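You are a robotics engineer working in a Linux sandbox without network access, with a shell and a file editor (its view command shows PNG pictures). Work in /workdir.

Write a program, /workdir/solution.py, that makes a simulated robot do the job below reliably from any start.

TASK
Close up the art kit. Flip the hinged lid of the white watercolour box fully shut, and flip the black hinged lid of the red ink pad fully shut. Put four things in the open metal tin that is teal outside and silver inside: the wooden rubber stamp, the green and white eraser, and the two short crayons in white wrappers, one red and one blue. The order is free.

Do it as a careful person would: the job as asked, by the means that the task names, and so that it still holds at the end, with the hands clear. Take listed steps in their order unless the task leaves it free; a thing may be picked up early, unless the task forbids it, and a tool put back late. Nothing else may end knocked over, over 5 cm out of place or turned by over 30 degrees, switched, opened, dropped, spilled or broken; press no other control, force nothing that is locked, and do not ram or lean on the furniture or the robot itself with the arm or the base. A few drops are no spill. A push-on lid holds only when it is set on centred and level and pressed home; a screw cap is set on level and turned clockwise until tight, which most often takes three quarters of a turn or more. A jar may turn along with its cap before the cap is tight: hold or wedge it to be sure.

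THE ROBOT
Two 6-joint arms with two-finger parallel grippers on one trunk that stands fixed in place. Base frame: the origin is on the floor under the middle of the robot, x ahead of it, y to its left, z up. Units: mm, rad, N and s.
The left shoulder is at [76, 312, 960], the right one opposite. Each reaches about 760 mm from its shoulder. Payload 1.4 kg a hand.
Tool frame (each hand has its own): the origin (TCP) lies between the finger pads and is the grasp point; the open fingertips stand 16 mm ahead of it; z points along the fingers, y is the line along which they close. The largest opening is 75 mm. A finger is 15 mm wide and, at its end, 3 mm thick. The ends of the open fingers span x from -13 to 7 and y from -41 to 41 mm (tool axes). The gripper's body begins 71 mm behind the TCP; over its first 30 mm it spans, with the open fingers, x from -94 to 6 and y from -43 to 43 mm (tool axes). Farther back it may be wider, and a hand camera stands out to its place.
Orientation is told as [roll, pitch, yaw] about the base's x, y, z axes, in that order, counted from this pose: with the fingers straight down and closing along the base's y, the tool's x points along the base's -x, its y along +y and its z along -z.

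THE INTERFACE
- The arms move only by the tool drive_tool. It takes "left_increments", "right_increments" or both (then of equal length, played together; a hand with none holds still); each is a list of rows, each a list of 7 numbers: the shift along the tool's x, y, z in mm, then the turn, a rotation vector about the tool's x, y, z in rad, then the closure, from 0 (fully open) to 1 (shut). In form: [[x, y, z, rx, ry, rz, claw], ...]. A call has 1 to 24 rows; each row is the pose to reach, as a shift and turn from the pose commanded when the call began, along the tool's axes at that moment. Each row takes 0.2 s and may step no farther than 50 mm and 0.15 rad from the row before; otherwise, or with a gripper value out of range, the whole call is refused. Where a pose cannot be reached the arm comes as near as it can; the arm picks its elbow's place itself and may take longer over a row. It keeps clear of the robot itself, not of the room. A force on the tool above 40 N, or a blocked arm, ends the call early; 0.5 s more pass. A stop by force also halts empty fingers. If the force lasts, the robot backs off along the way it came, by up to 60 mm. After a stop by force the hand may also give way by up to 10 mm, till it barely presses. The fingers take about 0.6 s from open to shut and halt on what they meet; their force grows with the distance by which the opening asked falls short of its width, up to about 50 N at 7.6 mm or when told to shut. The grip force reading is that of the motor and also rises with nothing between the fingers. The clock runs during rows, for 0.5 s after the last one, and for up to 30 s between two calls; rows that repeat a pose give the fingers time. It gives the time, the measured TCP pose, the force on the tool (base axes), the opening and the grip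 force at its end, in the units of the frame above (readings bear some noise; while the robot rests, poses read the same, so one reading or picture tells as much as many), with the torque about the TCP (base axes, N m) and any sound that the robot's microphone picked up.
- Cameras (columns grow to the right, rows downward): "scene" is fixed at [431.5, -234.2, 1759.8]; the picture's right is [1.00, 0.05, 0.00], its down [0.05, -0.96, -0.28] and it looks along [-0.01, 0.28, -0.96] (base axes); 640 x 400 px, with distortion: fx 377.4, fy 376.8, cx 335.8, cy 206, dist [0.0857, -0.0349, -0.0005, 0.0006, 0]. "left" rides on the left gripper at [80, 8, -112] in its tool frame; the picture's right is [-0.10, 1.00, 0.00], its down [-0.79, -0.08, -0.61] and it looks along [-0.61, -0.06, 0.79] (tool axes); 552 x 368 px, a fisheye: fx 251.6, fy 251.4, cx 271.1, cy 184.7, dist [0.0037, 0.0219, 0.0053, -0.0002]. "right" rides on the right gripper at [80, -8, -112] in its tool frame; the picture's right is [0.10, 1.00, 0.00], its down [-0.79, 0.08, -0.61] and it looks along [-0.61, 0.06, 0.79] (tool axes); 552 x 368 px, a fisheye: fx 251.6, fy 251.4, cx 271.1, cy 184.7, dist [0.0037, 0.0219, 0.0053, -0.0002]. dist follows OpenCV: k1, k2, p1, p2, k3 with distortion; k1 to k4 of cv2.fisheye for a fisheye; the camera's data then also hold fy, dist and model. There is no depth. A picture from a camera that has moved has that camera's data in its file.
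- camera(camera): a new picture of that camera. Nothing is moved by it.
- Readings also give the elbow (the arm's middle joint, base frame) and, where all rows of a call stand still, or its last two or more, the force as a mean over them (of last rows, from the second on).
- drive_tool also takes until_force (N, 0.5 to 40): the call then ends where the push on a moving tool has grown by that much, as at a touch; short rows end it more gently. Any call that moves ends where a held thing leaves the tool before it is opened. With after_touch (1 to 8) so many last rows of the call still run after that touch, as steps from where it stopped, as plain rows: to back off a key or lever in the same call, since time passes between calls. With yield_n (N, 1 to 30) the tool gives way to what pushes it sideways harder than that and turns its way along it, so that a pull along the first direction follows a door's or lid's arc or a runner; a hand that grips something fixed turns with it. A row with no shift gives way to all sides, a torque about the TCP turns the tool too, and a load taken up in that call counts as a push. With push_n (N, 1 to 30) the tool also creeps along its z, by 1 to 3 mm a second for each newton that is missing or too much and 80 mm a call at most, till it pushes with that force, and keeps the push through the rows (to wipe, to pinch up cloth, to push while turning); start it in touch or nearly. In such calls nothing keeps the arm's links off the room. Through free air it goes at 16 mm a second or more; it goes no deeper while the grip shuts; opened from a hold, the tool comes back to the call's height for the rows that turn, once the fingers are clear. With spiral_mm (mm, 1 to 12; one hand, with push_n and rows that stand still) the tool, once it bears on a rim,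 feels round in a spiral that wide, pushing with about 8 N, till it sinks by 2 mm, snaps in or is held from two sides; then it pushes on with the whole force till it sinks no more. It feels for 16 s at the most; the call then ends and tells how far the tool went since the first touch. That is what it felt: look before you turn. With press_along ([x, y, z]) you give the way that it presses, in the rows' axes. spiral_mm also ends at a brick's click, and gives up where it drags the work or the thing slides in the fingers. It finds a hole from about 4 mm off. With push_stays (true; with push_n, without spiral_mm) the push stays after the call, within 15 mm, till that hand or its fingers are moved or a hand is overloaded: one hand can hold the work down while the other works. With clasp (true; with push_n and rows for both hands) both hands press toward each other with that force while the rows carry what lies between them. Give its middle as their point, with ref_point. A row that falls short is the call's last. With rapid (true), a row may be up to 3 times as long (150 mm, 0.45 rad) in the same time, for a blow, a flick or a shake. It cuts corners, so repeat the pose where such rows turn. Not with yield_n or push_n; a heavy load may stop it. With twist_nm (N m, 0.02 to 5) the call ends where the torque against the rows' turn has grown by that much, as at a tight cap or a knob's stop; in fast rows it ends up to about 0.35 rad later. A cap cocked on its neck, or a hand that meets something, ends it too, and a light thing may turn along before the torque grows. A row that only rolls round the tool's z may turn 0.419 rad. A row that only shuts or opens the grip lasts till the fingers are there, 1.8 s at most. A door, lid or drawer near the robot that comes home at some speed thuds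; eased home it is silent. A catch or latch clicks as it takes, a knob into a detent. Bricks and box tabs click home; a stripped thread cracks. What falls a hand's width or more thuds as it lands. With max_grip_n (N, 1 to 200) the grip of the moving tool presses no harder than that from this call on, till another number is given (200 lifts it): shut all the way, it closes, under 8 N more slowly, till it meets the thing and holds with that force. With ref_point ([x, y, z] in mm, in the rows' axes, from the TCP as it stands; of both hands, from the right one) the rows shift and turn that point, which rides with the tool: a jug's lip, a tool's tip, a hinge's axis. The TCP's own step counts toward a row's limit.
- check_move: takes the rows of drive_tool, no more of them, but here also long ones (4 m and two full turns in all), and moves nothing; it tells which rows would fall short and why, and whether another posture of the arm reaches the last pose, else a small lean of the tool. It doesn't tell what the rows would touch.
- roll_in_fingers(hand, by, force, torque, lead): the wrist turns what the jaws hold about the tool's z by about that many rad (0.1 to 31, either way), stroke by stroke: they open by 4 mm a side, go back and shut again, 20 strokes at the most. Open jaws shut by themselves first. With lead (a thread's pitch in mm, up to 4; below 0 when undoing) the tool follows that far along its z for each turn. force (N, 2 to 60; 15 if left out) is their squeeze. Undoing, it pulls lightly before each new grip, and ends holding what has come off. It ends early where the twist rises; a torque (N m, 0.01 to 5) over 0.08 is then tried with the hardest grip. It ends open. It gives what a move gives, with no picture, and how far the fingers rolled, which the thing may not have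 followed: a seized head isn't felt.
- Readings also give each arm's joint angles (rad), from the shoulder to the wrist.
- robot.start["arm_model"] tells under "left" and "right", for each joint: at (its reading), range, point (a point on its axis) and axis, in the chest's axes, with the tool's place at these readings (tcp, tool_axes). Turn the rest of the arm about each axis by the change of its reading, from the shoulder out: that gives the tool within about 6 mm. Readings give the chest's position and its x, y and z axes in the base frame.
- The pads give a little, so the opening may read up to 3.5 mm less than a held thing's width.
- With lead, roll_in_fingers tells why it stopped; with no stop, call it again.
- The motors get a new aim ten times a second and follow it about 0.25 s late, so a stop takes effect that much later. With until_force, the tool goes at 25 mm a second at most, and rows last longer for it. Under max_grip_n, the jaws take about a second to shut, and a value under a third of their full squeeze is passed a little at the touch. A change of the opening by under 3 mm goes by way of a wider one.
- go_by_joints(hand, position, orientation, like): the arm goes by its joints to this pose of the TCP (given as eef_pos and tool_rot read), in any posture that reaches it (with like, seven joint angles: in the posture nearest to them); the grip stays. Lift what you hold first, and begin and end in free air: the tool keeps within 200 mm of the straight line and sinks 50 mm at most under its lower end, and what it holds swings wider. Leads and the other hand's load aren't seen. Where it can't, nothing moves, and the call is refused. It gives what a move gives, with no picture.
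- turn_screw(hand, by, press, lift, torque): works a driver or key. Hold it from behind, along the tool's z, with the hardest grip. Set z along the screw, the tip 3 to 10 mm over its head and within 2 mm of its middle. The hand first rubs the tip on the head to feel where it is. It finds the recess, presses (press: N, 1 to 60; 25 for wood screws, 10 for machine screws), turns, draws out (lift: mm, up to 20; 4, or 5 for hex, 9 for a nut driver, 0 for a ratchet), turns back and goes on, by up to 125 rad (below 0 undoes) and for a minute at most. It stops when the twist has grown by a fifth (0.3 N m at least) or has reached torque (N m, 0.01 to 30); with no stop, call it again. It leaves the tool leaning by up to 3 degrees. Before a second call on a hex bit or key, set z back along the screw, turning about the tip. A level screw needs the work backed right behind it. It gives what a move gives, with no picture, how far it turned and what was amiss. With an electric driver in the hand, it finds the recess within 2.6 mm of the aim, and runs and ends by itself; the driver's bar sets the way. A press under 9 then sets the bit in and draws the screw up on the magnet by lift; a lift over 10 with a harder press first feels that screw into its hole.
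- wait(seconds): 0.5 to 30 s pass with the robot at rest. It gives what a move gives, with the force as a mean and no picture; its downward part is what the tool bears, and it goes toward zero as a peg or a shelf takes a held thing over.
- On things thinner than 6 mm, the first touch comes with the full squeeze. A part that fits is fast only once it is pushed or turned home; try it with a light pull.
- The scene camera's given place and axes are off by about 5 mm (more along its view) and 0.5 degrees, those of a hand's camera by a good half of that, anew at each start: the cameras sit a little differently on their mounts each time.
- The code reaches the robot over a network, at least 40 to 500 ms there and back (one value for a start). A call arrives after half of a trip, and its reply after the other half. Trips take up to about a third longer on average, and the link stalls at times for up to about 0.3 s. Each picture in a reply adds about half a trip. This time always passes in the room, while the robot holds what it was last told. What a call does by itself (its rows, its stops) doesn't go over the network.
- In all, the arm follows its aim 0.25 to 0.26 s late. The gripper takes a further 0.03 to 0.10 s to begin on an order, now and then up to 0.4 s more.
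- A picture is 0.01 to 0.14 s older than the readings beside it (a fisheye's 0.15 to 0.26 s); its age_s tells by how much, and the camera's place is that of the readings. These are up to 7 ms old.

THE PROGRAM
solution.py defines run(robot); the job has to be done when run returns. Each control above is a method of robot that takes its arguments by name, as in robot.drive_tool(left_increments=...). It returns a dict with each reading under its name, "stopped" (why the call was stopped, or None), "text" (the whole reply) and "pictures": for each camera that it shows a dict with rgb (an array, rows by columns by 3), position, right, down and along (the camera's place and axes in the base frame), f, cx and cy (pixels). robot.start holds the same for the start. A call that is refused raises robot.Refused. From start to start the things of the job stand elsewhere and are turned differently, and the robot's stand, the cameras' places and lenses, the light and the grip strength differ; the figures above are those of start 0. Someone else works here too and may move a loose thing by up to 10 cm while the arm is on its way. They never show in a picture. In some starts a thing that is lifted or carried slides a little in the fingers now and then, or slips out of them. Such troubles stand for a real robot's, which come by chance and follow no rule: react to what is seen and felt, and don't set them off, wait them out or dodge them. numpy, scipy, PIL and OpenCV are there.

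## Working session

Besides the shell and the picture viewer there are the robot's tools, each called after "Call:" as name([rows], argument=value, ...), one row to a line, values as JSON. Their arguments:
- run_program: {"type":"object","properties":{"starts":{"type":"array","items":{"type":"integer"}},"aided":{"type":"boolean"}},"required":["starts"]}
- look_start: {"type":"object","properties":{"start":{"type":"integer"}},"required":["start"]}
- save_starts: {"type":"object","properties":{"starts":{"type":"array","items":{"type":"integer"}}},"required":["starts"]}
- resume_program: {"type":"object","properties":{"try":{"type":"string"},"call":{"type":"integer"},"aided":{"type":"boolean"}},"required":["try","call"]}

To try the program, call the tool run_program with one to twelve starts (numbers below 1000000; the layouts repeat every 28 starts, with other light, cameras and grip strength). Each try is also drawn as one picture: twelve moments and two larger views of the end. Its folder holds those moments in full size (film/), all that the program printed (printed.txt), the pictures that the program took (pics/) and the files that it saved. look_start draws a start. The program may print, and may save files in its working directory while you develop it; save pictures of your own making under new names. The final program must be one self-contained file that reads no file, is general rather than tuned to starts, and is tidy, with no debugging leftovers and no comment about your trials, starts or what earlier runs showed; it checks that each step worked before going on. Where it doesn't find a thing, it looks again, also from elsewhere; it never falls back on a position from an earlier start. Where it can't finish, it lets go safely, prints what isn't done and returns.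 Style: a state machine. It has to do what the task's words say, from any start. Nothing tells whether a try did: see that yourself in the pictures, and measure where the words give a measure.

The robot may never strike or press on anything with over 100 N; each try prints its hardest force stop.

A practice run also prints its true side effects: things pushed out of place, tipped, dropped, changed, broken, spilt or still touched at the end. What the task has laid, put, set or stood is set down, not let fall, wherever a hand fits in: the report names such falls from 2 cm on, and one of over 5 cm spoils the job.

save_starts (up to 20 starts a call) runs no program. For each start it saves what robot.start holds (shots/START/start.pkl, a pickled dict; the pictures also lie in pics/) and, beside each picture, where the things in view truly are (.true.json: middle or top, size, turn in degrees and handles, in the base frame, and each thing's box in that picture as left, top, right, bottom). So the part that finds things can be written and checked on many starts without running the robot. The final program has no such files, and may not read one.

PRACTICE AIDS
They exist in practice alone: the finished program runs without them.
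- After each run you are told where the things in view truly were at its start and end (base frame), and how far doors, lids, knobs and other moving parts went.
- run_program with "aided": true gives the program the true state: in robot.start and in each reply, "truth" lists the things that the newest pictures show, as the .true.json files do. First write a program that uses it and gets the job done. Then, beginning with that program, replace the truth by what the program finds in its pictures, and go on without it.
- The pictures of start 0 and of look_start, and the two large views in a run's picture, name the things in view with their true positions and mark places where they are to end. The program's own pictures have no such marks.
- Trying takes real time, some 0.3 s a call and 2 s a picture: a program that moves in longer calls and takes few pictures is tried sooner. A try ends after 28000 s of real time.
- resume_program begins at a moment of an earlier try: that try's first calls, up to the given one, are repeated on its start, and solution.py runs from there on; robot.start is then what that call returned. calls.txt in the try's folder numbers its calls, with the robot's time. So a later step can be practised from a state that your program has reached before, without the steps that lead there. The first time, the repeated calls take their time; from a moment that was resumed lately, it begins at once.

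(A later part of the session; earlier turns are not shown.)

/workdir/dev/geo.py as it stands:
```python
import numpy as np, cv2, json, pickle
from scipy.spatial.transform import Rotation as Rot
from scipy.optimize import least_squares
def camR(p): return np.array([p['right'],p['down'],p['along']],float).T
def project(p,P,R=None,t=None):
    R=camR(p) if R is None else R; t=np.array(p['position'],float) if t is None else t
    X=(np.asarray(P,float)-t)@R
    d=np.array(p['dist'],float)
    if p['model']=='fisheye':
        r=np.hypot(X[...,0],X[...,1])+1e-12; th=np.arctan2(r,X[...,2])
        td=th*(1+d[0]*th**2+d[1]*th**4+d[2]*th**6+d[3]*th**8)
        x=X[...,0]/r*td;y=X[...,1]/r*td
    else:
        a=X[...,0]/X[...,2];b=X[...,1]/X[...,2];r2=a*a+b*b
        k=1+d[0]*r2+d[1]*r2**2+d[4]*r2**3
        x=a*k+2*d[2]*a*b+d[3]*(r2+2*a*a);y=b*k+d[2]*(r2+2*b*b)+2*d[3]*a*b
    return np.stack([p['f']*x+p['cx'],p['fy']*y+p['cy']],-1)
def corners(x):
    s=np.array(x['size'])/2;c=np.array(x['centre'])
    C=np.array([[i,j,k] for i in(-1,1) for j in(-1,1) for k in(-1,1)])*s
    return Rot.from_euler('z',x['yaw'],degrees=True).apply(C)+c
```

```bash
cd /workdir; cat solution.py; cat dev/t2.py; cat dev/exphead.py; cat dev/mont.py
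```

```text
import numpy as np
from scipy.spatial.transform import Rotation as Rot
R0=np.diag([-1.,1,-1])
def ori(pitch=0,yaw=0,roll=0): return Rot.from_euler('xyz',[roll,pitch,yaw],degrees=True).as_matrix()@R0
def pose(r,h): return np.array(r[h+'_eef_pos']), Rot.from_euler('xyz',r[h+'_tool_rot']).as_matrix()@R0
class Kin:
    def __init__(s,start,h):
        m=start['arm_model'][h];C=np.array(start['chest axes']).T;c=np.array(start['chest position'])
        k=[i for i,r in enumerate(m['range']) if r[1]>r[0]];s.k=k
        s.at=np.array(m['at'])[k];s.lim=np.array(m['range'])[k]
        s.pt=np.array(m['point'])[k]@C.T+c;s.ax=np.array(m['axis'])[k]@C.T;s.ax/=np.linalg.norm(s.ax,axis=1)[:,None]
        s.tcp=C@m['tcp']+c;s.R=C@np.array(m['tool_axes']).T
    def fk(s,q):
        R=np.eye(3);t=np.zeros(3);P=[];A=[]
        Rs=Rot.from_rotvec(s.ax*(q-s.at)[:,None]).as_matrix()
        for p,a,Rj in zip(s.pt,s.ax,Rs):
            P.append(R@p+t);A.append(R@a);t=t+R@(p-Rj@p);R=R@Rj
        return R@s.tcp+t,R@s.R,np.array(P),np.array(A)
    def ik(s,p,R,q=None,margin=.05):
        q=s.at.copy() if q is None else q.copy()
        for _ in range(40):
            t,Rt,P,A=s.fk(q)
            e=np.r_[p-t,200*Rot.from_matrix(R@Rt.T).as_rotvec()]
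            if np.linalg.norm(e)<.5: break
            J=np.r_[np.cross(A,t-P).T,200*A.T]
            dq=np.linalg.solve(J.T@J+100*np.eye(6),J.T@e)
            q=np.clip(q+dq/max(1,np.abs(dq).max()/.4),s.lim[:,0]+margin,s.lim[:,1]-margin)
        return q,np.linalg.norm(e)
import pickle
def run(robot):
    r=robot.start;cmd={h:pose(r,h) for h in('left','right')};log=[]
    def go(h,tip,R,claw=1,step=40,name=None):
        p=np.array(tip,float)-16*R[:,2]
        p0,R0_=cmd[h];d,w=R0_.T@(p-p0),Rot.from_matrix(R0_.T@R).as_rotvec()
        n=int(max(np.linalg.norm(d)/step,np.linalg.norm(w)/.12))+1
        r=robot.drive_tool(**{h+'_increments':[[*(d*(i+1)/n),*(w*(i+1)/n),claw] for i in range(n)]})
        cmd[h]=(p,R);log.append(r);pm,Rm=pose(r,h)
        T={t['name']:t for t in r['truth']}
        extra=[l for l in r['text'].split('\n') if not l.startswith(('left_','right_','chest','t:')) and 'allow' not in l]
        print(h,tip,np.round(pm+16*Rm[:,2],1),r[h+'_ft_force'],[(T[k].get('now'),T[k]['centre']) for k in (name or []) if k in T],extra)
    go('right',[200,-480,1000],ori(-10,-50))
    R=ori(-25,0);N=['paint box lid','box of watercolours']
    go('left',[450,350,900],R);go('left',[620,320,870],R);go('left',[620,320,800],R,name=N)
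    for x in range(605,500,-8):
        go('left',[x,320,803],R,name=N)
        if x in(605,565,533,509): robot.camera(camera='left')
    go('left',[515,320,790],R,name=N)
    for z in range(782,750,-4): go('left',[515,320,z],R,name=N)
    go('left',[515,320,850],R,name=N);go('left',[520,320,900],R,name=N);robot.camera(camera='left')
    go('left',[200,480,1000],ori(-10,50));robot.camera(camera='scene')
    R=ori(-20,0);N=['ink pad lid','ink pad']
    go('right',[450,-250,900],R);go('right',[580,-160,870],R);go('right',[580,-160,800],R,name=N);robot.camera(camera='right')
    for y in range(-176,-290,-8):
        go('right',[580,y,803],R,name=N)
        if y in(-216,-256): robot.camera(camera='right')
    go('right',[580,-278,790],R,name=N)
    for z in range(782,750,-4): go('right',[580,-278,z],R,name=N)
    go('right',[580,-278,850],R,name=N);go('right',[560,-258,900],R,name=N);robot.camera(camera='right')
    go('right',[200,-480,1000],ori(-10,-50));robot.camera(camera='scene')
    pickle.dump((robot.start,log),open('log.pkl','wb'))
import sys; sys.path.insert(0,'dev')
from geo import *
def truth(s):
    th={}
    for c in ['scene','left','right']:
        for x in json.load(open(f'shots/{s}/pics/000_{c}.true.json'))['things']:
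            th[(x['name'],tuple(x.get('centre',x.get('top'))))]=x
    T=list(th.values())
    if not any(x['name']=='ink pad' for x in T):
        l=[x for x in T if x['name']=='ink pad lid'][0]
        T.append(dict(name='ink pad',centre=[l['pivot'][0],l['pivot'][1]-36,756],size=[110,72,12],yaw=0))
    return T
def outline(x,n=40):
    s=np.array(x['size'][:2])/2;t=np.linspace(-1,1,n)
    P=np.r_[np.c_[t,t*0+1],np.c_[t,t*0-1],np.c_[t*0+1,t],np.c_[t*0-1,t]]*s
    a=np.radians(x['yaw']);return P@np.array([[np.cos(a),np.sin(a)],[-np.sin(a),np.cos(a)]])+x['centre'][:2]
if __name__=='__main__':
  for s in range(28):
    T=[x for x in truth(s) if 'size' in x and 'centre' in x]
    o=[]
    for x in T:
        if x['name'] in('crayon','eraser','rubber stamp','box of watercolours','ink pad'):
            for y in T:
                if y is x: continue
                d=np.linalg.norm(outline(x)[:,None]-outline(y)[None],axis=2).min()
                dc=np.linalg.norm(outline(y)-x['centre'][:2],axis=1).min()
                if d<30 and (x['name'] in('crayon','eraser','rubber stamp') or y['name']=='pencil tin'): o.append(f"{x['name'][:6]}-{y['name'][:10]} {d:.0f}/{dc:.0f}")
    print(s,o)
import pickle
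class X:
    def __init__(s,robot): s.robot=robot;s.r=robot.start;s.log=[('start',robot.start)];s.claw={'left':0,'right':0}
    def move(s,h,p,R,claw=None,step=45,tag='',**k):
        if claw is not None: s.claw[h]=claw
        p0,Rr=pose(s.r,h)
        d=Rr.T@(np.array(p)-p0); w=Rot.from_matrix(Rr.T@R).as_rotvec()
        n=min(24,int(max(np.linalg.norm(d)/step,np.linalg.norm(w)/.14))+1)
        rows=[list(d*(i+1)/n)+list(w*(i+1)/n)+[s.claw[h]] for i in range(n)]
        r=s.robot.drive_tool(**{h+'_increments':rows},**k); s.r=r;s.log.append(('move',r))
        p1,R1=pose(r,h)
        print(tag,h,r['t'],'at',p1,'err',np.round(p1-p,1),np.round(np.degrees(Rot.from_matrix(R1@R.T).as_rotvec()),1),'F',r[h+'_ft_force'],'open',r[h+'_opening'],r[h+'_grip_force'],r['stopped'],{k:v for k,v in r.items() if 'sound' in k or 'hear' in k})
        return r
    def cam(s,c):
        r=s.robot.camera(camera=c);s.log.append(('cam',r));return r['pictures'][c]
    def save(s): pickle.dump(s.log,open('log.pkl','wb'))
import cv2,sys,numpy as np
def mont(files,out,cols,scale=1.0):
    ims=[cv2.imread(f) for f in files]
    ims=[cv2.resize(i,None,fx=scale,fy=scale,interpolation=cv2.INTER_CUBIC if scale>1 else cv2.INTER_AREA) for i in ims]
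    h=max(i.shape[0] for i in ims);w=max(i.shape[1] for i in ims)
    rows=(len(ims)+cols-1)//cols
    M=np.zeros((rows*h,cols*w,3),np.uint8)
    for k,i in enumerate(ims):
        M[(k//cols)*h:(k//cols)*h+i.shape[0],(k%cols)*w:(k%cols)*w+i.shape[1]]=i
    cv2.imwrite(out,M)
if __name__=='__main__':
    mont(sys.argv[4:],sys.argv[1],int(sys.argv[2]),float(sys.argv[3]))
```

```bash
cd /workdir; ls runs/*/pics | head -120; python3 dev/mont.py dev/m1.png 3 0.8 shots/{0,3,5,8,11,15}/pics/000_scene.png; python3 -c "
import json
print(json.dumps(json.load(open('shots/0/pics/000_scene.true.json')))[:4000])"
```

```text
runs/003_start0/pics:
000_left.json
000_left.png
000_right.json
000_right.png
000_scene.json
000_scene.png
002_right.json
002_right.png
005_right.json
005_right.png
007_right.json
007_right.png
010_right.json
010_right.png
012_right.json
012_right.png
014_right.json
014_right.png
016_right.json
016_right.png
019_right.json
019_right.png
021_right.json
021_right.png
023_right.json
023_right.png
026_right.json
026_right.png
028_right.json
028_right.png
030_right.json
030_right.png
033_right.json
033_right.png
035_left.json
035_left.png
038_left.json
038_left.png
040_left.json
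040_left.png
042_left.json
042_left.png
044_left.json
044_left.png
046_left.json
046_left.png
049_left.json
049_left.png
051_left.json
051_left.png
054_left.json
054_left.png
056_left.json
056_left.png
059_left.json
059_left.png
061_left.json
061_left.png
063_left.json
063_left.png
064_scene.json
064_scene.png

runs/004_start0/pics:
000_left.json
000_left.png
000_right.json
000_right.png
000_scene.json
000_scene.png
005_right.json
005_right.png
006_left.json
006_left.png
009_right.json
009_right.png
010_left.json
010_left.png
014_right.json
014_right.png
015_left.json
015_left.png
018_right.json
018_right.png
019_left.json
019_left.png
023_right.json
023_right.png
024_left.json
024_left.png
028_right.json
028_right.png
029_left.json
029_left.png
036_scene.json
036_scene.png
041_right.json
041_right.png
044_right.json
044_right.png
046_right.json
046_right.png
051_right.json
051_right.png
054_right.json
054_right.png
057_right.json
057_right.png
061_right.json
061_right.png
065_right.json
065_right.png
067_right.json
067_right.png
072_right.json
072_right.png
075_right.json
075_right.png
077_right.json
{"time_s": 0.0, "things": [{"name": "paint box lid", "centre": [579.0, 320.0, 792.0], "handles": [[579.0, 320.0, 825.0]], "moves": "turns", "axis": [0.0, 1.0, 0.0], "pivot": [570.0, 320.0, 758.0], "now": 95.0, "shut_open": [0.0, 180.0], "box": [394, 83, 404, 146]}, {"name": "ink pad lid", "centre": [580.0, -208.0, 793.0], "handles": [[580.0, -204.0, 829.0]], "moves": "turns", "axis": [-1.0, 0.0, 0.0], "pivot": [580.0, -220.0, 758.0], "now": 100.1, "shut_open": [0.0, 180.0], "box": [375, 300, 424, 312]}, {"name": "rubber stamp", "centre": [401.0, 211.0, 784.0], "size": [52.0, 25.0, 68.0], "yaw": -70.0, "tilt": 0, "foot_top_z": [750.0, 818.0], "box": [329, 141, 342, 162]}, {"name":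 "tin", "top": [471.0, 34.0, 754.0], "size": [226.0, 192.0], "yaw": 85.0}, {"name": "eraser", "centre": [587.0, -163.0, 756.0], "size": [62.0, 22.0, 12.0], "yaw": 82.0, "tilt": 0, "foot_top_z": [750.0, 762.0], "box": [392, 276, 405, 301]}, {"name": "crayon", "centre": [464.0, 340.0, 754.0], "size": [92.0, 8.0, 8.0], "yaw": -74.0, "tilt": 0, "foot_top_z": [750.0, 758.0], "box": [354, 100, 363, 128]}, {"name": "crayon", "centre": [417.0, -234.0, 754.0], "size": [92.0, 8.0, 8.0], "yaw": 51.0, "tilt": 0, "foot_top_z": [750.0, 758.0], "box": [319, 299, 345, 329]}, {"name": "pencil tin", "centre": [471.0, 34.0, 778.0], "size": [232.0, 198.0, 56.0], "yaw": 85.0, "tilt": 0, "foot_top_z": [750.0, 806.0], "box": [315, 163, 399, 259]}, {"name": "box of watercolours", "centre": [536.0, 320.0, 756.0], "size": [164.0, 66.0, 12.0], "yaw": -90.0, "tilt": 0, "foot_top_z": [750.0, 762.0], "box": [371, 96, 394, 148]}, {"name": "ink pad", "centre": [580.0, -256.0, 756.0], "size": [110.0, 72.0, 12.0], "yaw": 0.0, "tilt": 0, "foot_top_z": [750.0, 762.0], "box": [374, 310, 419, 343]}]}
```

View /workdir/dev/m1.png

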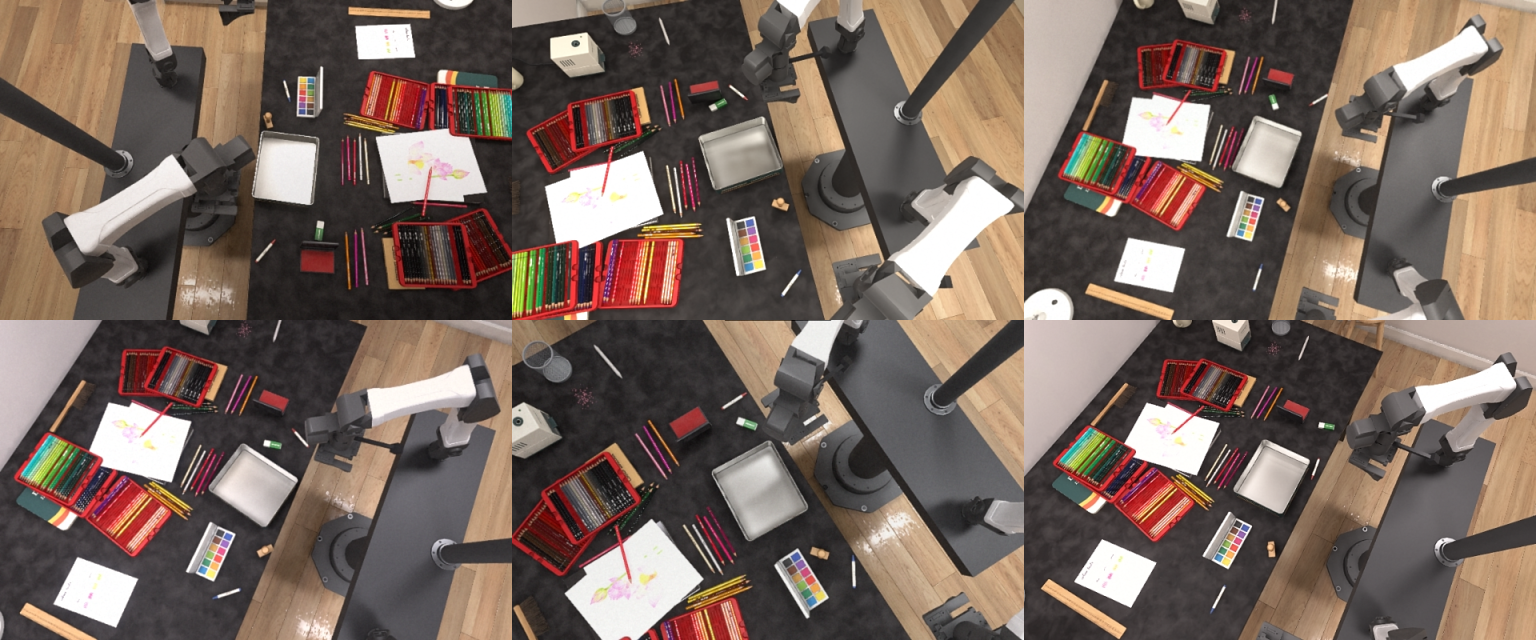

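```bash
cd /workdir; cat > dev/c1.py <<'E'
import sys; sys.path.insert(0,'dev')
from geo import *
from t2 import truth
np.set_printoptions(precision=2,suppress=True,linewidth=220)
G=np.stack([*np.meshgrid(np.arange(420,700,6.),np.arange(-450,500,6.),indexing='ij')],-1).reshape(-1,2);G=np.c_[G,np.full(len(G),750.)]
for s in range(28):
    d=pickle.load(open(f'shots/{s}/start.pkl','rb'));o=[]
    for c in('scene','left','right'):
        p=d['pictures'][c];u=np.round(project(p,G)).astype(int);H,W=p['rgb'].shape[:2]
        u=u[(u[:,0]>=0)&(u[:,0]<W)&(u[:,1]>=0)&(u[:,1]<(H if c=='scene' else 140))]
        v=p['rgb'][u[:,1],u[:,0]].astype(float);g=v.mean(1);lv=np.percentile(g,30)
        T=v[(g>.7*lv)&(g<1.4*lv)].mean(0)
        o.append(f"{c[0]} {T.mean():4.0f} {T/T.mean()} p95 {np.percentile(g,97):4.0f}")
    print(s,' | '.join(o))
E
python3 dev/c1.py; python3 dev/mont.py dev/m1.png 4 0.7 shots/{1,2,6,7,9,13,15,20}/pics/000_{left,right}.png
```

```text
Traceback (most recent call last):
  File "/workdir/dev/c1.py", line 11, in <module>
    v=p['rgb'][u[:,1],u[:,0]].astype(float);g=v.mean(1);lv=np.percentile(g,30)
                                                           ~~~~~~~~~~~~~^^^^^^
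IndexError: index -1 is out of bounds for axis 0 with size 0
```

View /workdir/dev/m1.png

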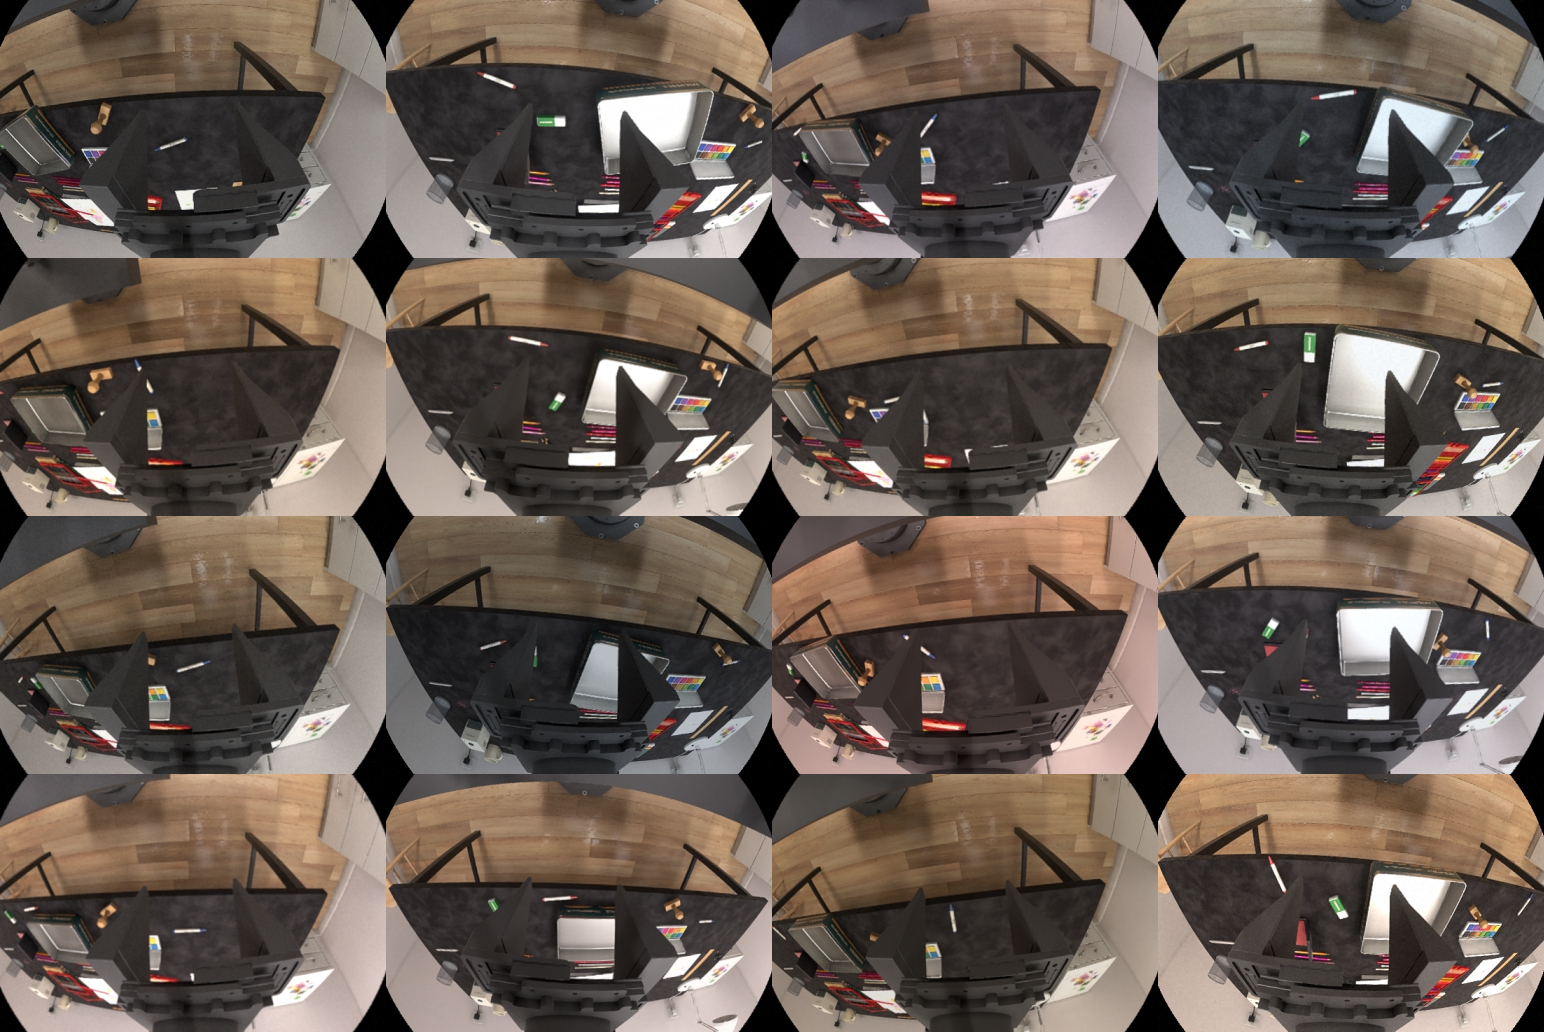

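```bash
cd /workdir; cat > dev/c1.py <<'E'
import sys; sys.path.insert(0,'dev')
from geo import *
np.set_printoptions(precision=2,suppress=True,linewidth=220)
G=np.stack([*np.meshgrid(np.arange(420,700,6.),np.arange(-450,500,6.),indexing='ij')],-1).reshape(-1,2);G=np.c_[G,np.full(len(G),750.)]
def table(p):
    u=np.round(project(p,G)).astype(int);H,W=p['rgb'].shape[:2]
    u=u[(u[:,0]>=0)&(u[:,0]<W)&(u[:,1]>=0)&(u[:,1]<H)]
    v=p['rgb'][u[:,1],u[:,0]].astype(float);g=v.mean(1);lv=np.percentile(g,35)
    return v[(g>.7*lv)&(g<1.4*lv)].mean(0)
rows=[]
for s in range(28):
    d=pickle.load(open(f'shots/{s}/start.pkl','rb'));o=[]
    for c in('scene','left','right'):
        T=table(d['pictures'][c]); o.append(f"{c[0]} {T.mean():4.0f} {T/T.mean()}")
    print(s,' | '.join(o))
    p=d['pictures']['scene'];T=table(p);im=np.clip(p['rgb']*(45/T),0,255).astype(np.uint8)
    tr=json.load(open(f'shots/{s}/pics/000_scene.true.json'))['things'];cs=[]
    for n,k in(('crayon',0),('crayon',1),('eraser',0),('rubber stamp',0),('ink pad',0),('box of watercolours',0)):
        x=[t for t in tr if t['name']==n]
        if len(x)<=k: cs.append(np.zeros((130,130,3),np.uint8));continue
        b=x[k]['box'];h=20 if n in('crayon','eraser','rubber stamp') else 40
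        cs.append(cv2.resize(cv2.getRectSubPix(im,(2*h+1,2*h+1),((b[0]+b[2])//2,(b[1]+b[3])//2)),(130,130),interpolation=cv2.INTER_NEAREST))
    rows.append(np.hstack(cs))
cv2.imwrite('dev/m1.png',np.hstack([np.vstack(rows[:7]),np.vstack(rows[7:14])])[...,::-1])
L=pickle.load(open('runs/003_start0/log.pkl','rb'))
for tag,r in L:
    for c,p in r['pictures'].items():
        if c=='right': print(c,p['position'],table(p))
E
python3 dev/c1.py
```

```text
0 s   44 [1.1  0.97 0.93] | l   44 [1.15 0.96 0.89] | r   41 [1.07 0.99 0.95]
1 s   59 [1.05 0.96 1.  ] | l   42 [1.06 0.96 0.97] | r   51 [1.03 0.98 0.99]
2 s   49 [1.07 0.94 0.99] | l   47 [1.05 0.95 1.  ] | r   48 [0.95 0.98 1.06]
3 s   53 [1.09 0.98 0.94] | l   49 [1.11 0.99 0.9 ] | r   46 [1.09 0.98 0.93]
4 s   53 [1.04 0.94 1.02] | l   44 [1.01 0.96 1.03] | r   61 [1.   0.97 1.03]
5 s   53 [1.08 0.98 0.94] | l   54 [1.09 0.99 0.92] | r   48 [1.07 0.99 0.95]
6 s   42 [1.17 0.96 0.87] | l   46 [1.14 0.97 0.89] | r   48 [1.09 0.98 0.93]
7 s   62 [1.07 0.98 0.95] | l   49 [1.11 0.97 0.92] | r   52 [1.06 0.99 0.95]
8 s   54 [1.04 0.96 1.  ] | l   51 [1.05 0.96 0.99] | r   49 [1.02 0.97 1.01]
9 s   38 [0.97 0.99 1.04] | l   43 [1.05 0.99 0.96] | r   34 [0.98 0.98 1.04]
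10 s   45 [1.   0.96 1.04] | l   43 [0.97 0.97 1.06] | r   49 [1.03 0.96 1.  ]
11 s   46 [1.06 0.96 0.98] | l   34 [1.08 0.98 0.95] | r   53 [1.06 0.98 0.97]
12 s   50 [1.07 0.95 0.99] | l   68 [1.03 0.96 1.  ] | r   51 [1.04 0.96 1.  ]
13 s   63 [1.06 0.95 0.99] | l   51 [1.17 0.93 0.9 ] | r   54 [1.04 0.96 1.  ]
14 s   53 [1.   0.96 1.04] | l   58 [1.04 0.95 1.01] | r   56 [1.01 0.95 1.04]
15 s   51 [1.08 0.97 0.96] | l   53 [1.09 0.97 0.94] | r   50 [1.07 0.97 0.96]
16 s   46 [1.09 0.95 0.96] | l   53 [1.1  0.95 0.95] | r   51 [1.08 0.97 0.95]
17 s   50 [1.12 0.95 0.92] | l   52 [1.13 0.97 0.9 ] | r   57 [1.09 0.98 0.94]
18 s   50 [1.16 0.95 0.89] | l   51 [1.04 0.98 0.98] | r   48 [1.03 0.99 0.97]
19 s   53 [1.14 0.96 0.91] | l   51 [1.08 0.98 0.95] | r   67 [1.05 0.98 0.97]
20 s   49 [1.07 0.99 0.94] | l   40 [1.12 0.99 0.89] | r   54 [1.1  0.98 0.92]
21 s   47 [1.03 0.97 1.  ] | l   49 [1.05 0.97 0.98] | r   55 [1.04 0.98 0.98]
22 s   39 [1.04 0.95 1.02] | l   42 [1.02 0.96 1.03] | r   50 [1.02 0.97 1.01]
23 s   45 [0.98 0.96 1.06] | l   42 [1.01 0.96 1.03] | r   45 [1.02 0.97 1.01]
24 s   68 [0.99 0.95 1.05] | l   47 [0.98 0.99 1.03] | r   48 [0.99 0.99 1.02]
25 s   43 [1.03 0.97 1.  ] | l   45 [1.06 0.98 0.96] | r   52 [1.09 0.98 0.93]
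26 s   63 [0.99 0.95 1.05] | l   47 [1.   0.98 1.02] | r   63 [0.99 0.98 1.03]
27 s   45 [1.   0.97 1.03] | l   52 [1.03 0.97 0.99] | r   50 [1.04 0.97 0.99]
right [ 176.7 -102.6 1128.4] [43.88 40.46 38.79]
right [ 321.4 -257.6 1043. ] [52.57 47.6  45.85]
right [ 321.4 -257.6 1043. ] [45.58 41.15 39.67]
right [ 322.5 -257.1 1041.7] [46.12 41.67 40.2 ]
right [ 322.6 -257.2 1041.2] [44.61 40.27 38.8 ]
right [ 321.7 -258.1 1038.9] [47.14 42.68 41.08]
right [ 322.7 -258.2 1039.6] [52.05 47.15 45.55]
right [ 324.5 -260.4 1040.1] [44.18 39.79 38.3 ]
right [ 422.4 -258.8 1011.3] [44.89 40.55 39.43]
right [ 422.7 -258.3 1012.5] [45.24 40.86 39.75]
right [ 468.2 -273.4 1005. ] [44.97 41.82 40.39]
right [ 454.2 -132.  1013.5] [33.9  31.16 30.2 ]
right [ 460.3 -256.2  967.4] [44.77 39.64 38.99]
right [ 370.3 -108.2 1020.7] [46.07 42.25 40.38]
right [ 273.6 -359.4 1010. ] [44.74 40.84 39.43]
```

View /workdir/dev/m1.png

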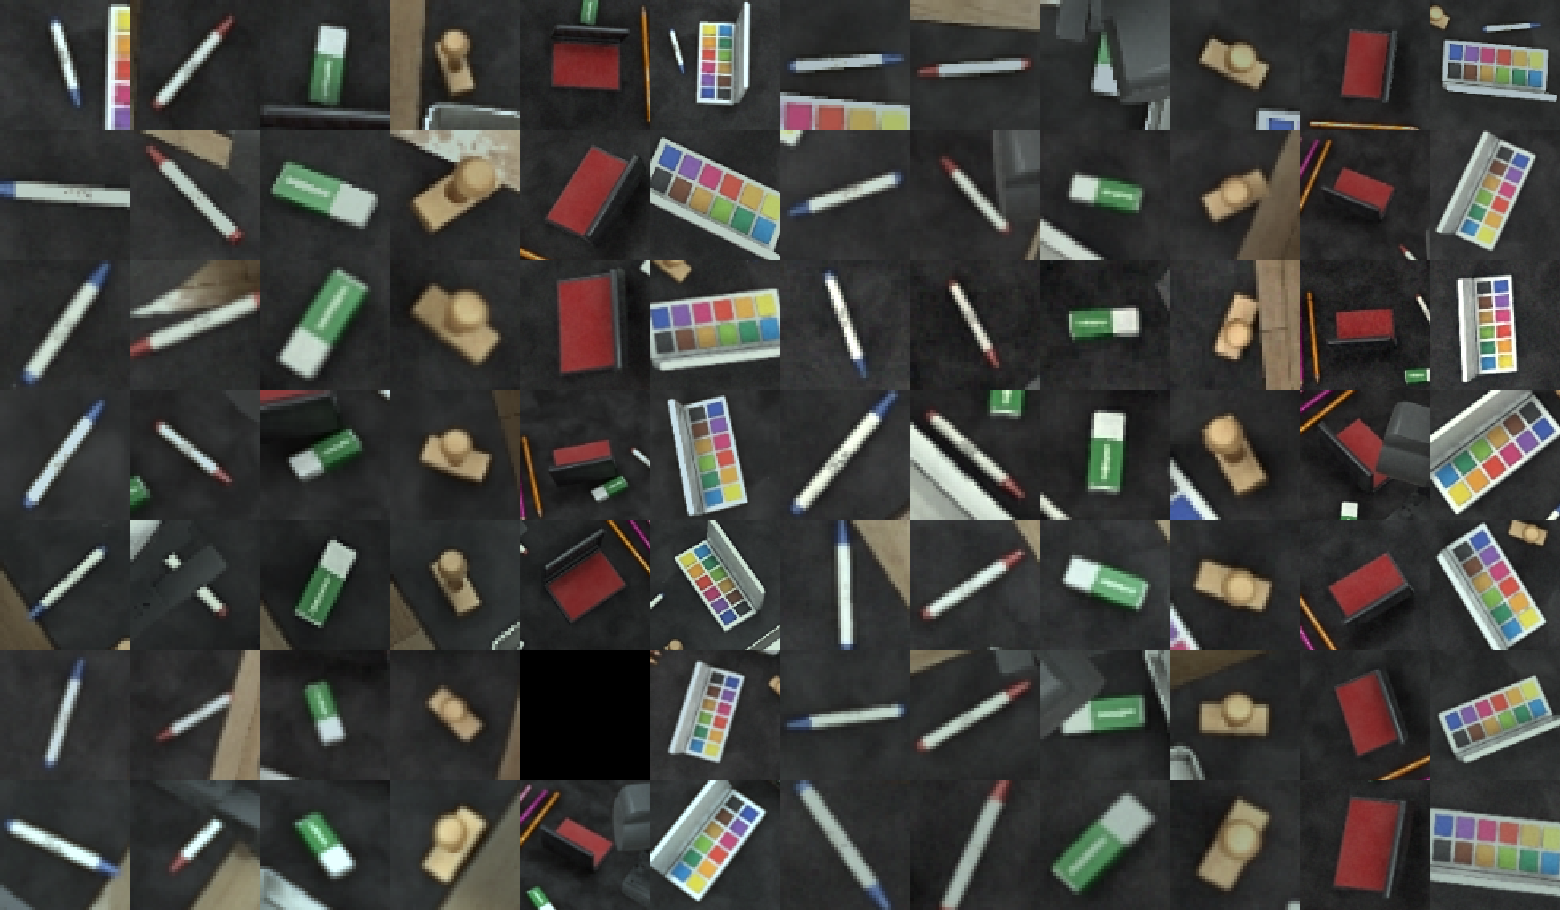

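```bash
cd /workdir; ls runs/005_start0/pics/*.png; cat runs/005_start0/calls.txt | cut -c1-150 | head -40; python3 dev/mont.py dev/m1.png 3 1.0 $(ls runs/005_start0/pics/*.png | sed -n '4,12p')
```

```text
runs/005_start0/pics/000_left.png
runs/005_start0/pics/000_right.png
runs/005_start0/pics/000_scene.png
runs/005_start0/pics/007_right.png
runs/005_start0/pics/011_right.png
runs/005_start0/pics/014_right.png
runs/005_start0/pics/018_right.png
runs/005_start0/pics/021_right.png
runs/005_start0/pics/026_right.png
runs/005_start0/pics/030_left.png
runs/005_start0/pics/032_left.png
runs/005_start0/pics/034_left.png
runs/005_start0/pics/037_left.png
runs/005_start0/pics/039_left.png
runs/005_start0/pics/043_right.png
runs/005_start0/pics/045_right.png
runs/005_start0/pics/047_right.png
runs/005_start0/pics/050_right.png
runs/005_start0/pics/052_right.png
1 3.2 s drive_tool
2 4.2 s drive_tool
3 7.2 s drive_tool
4 9.3 s drive_tool
5 10.2 s drive_tool
6 10.4 s camera
7 12.0 s drive_tool
8 12.9 s drive_tool
9 13.1 s camera
10 16.3 s drive_tool
11 17.2 s drive_tool
12 17.4 s camera
13 18.9 s drive_tool
14 19.8 s drive_tool
15 20.0 s camera
16 21.5 s drive_tool
17 22.4 s drive_tool
18 22.6 s camera
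19 25.8 s drive_tool
20 28.9 s drive_tool
21 29.8 s drive_tool
22 30.0 s camera
23 33.3 s drive_tool
24 34.8 s drive_tool
25 35.0 s camera
26 36.5 s drive_tool
27 36.7 s camera
28 38.2 s drive_tool
29 38.4 s camera
30 39.4 s drive_tool
31 39.6 s camera
32 40.6 s drive_tool
33 40.8 s camera
34 43.8 s drive_tool
35 44.9 s drive_tool
36 45.1 s camera
37 46.6 s drive_tool
38 46.8 s camera
39 48.3 s drive_tool
40 48.5 s camera
```

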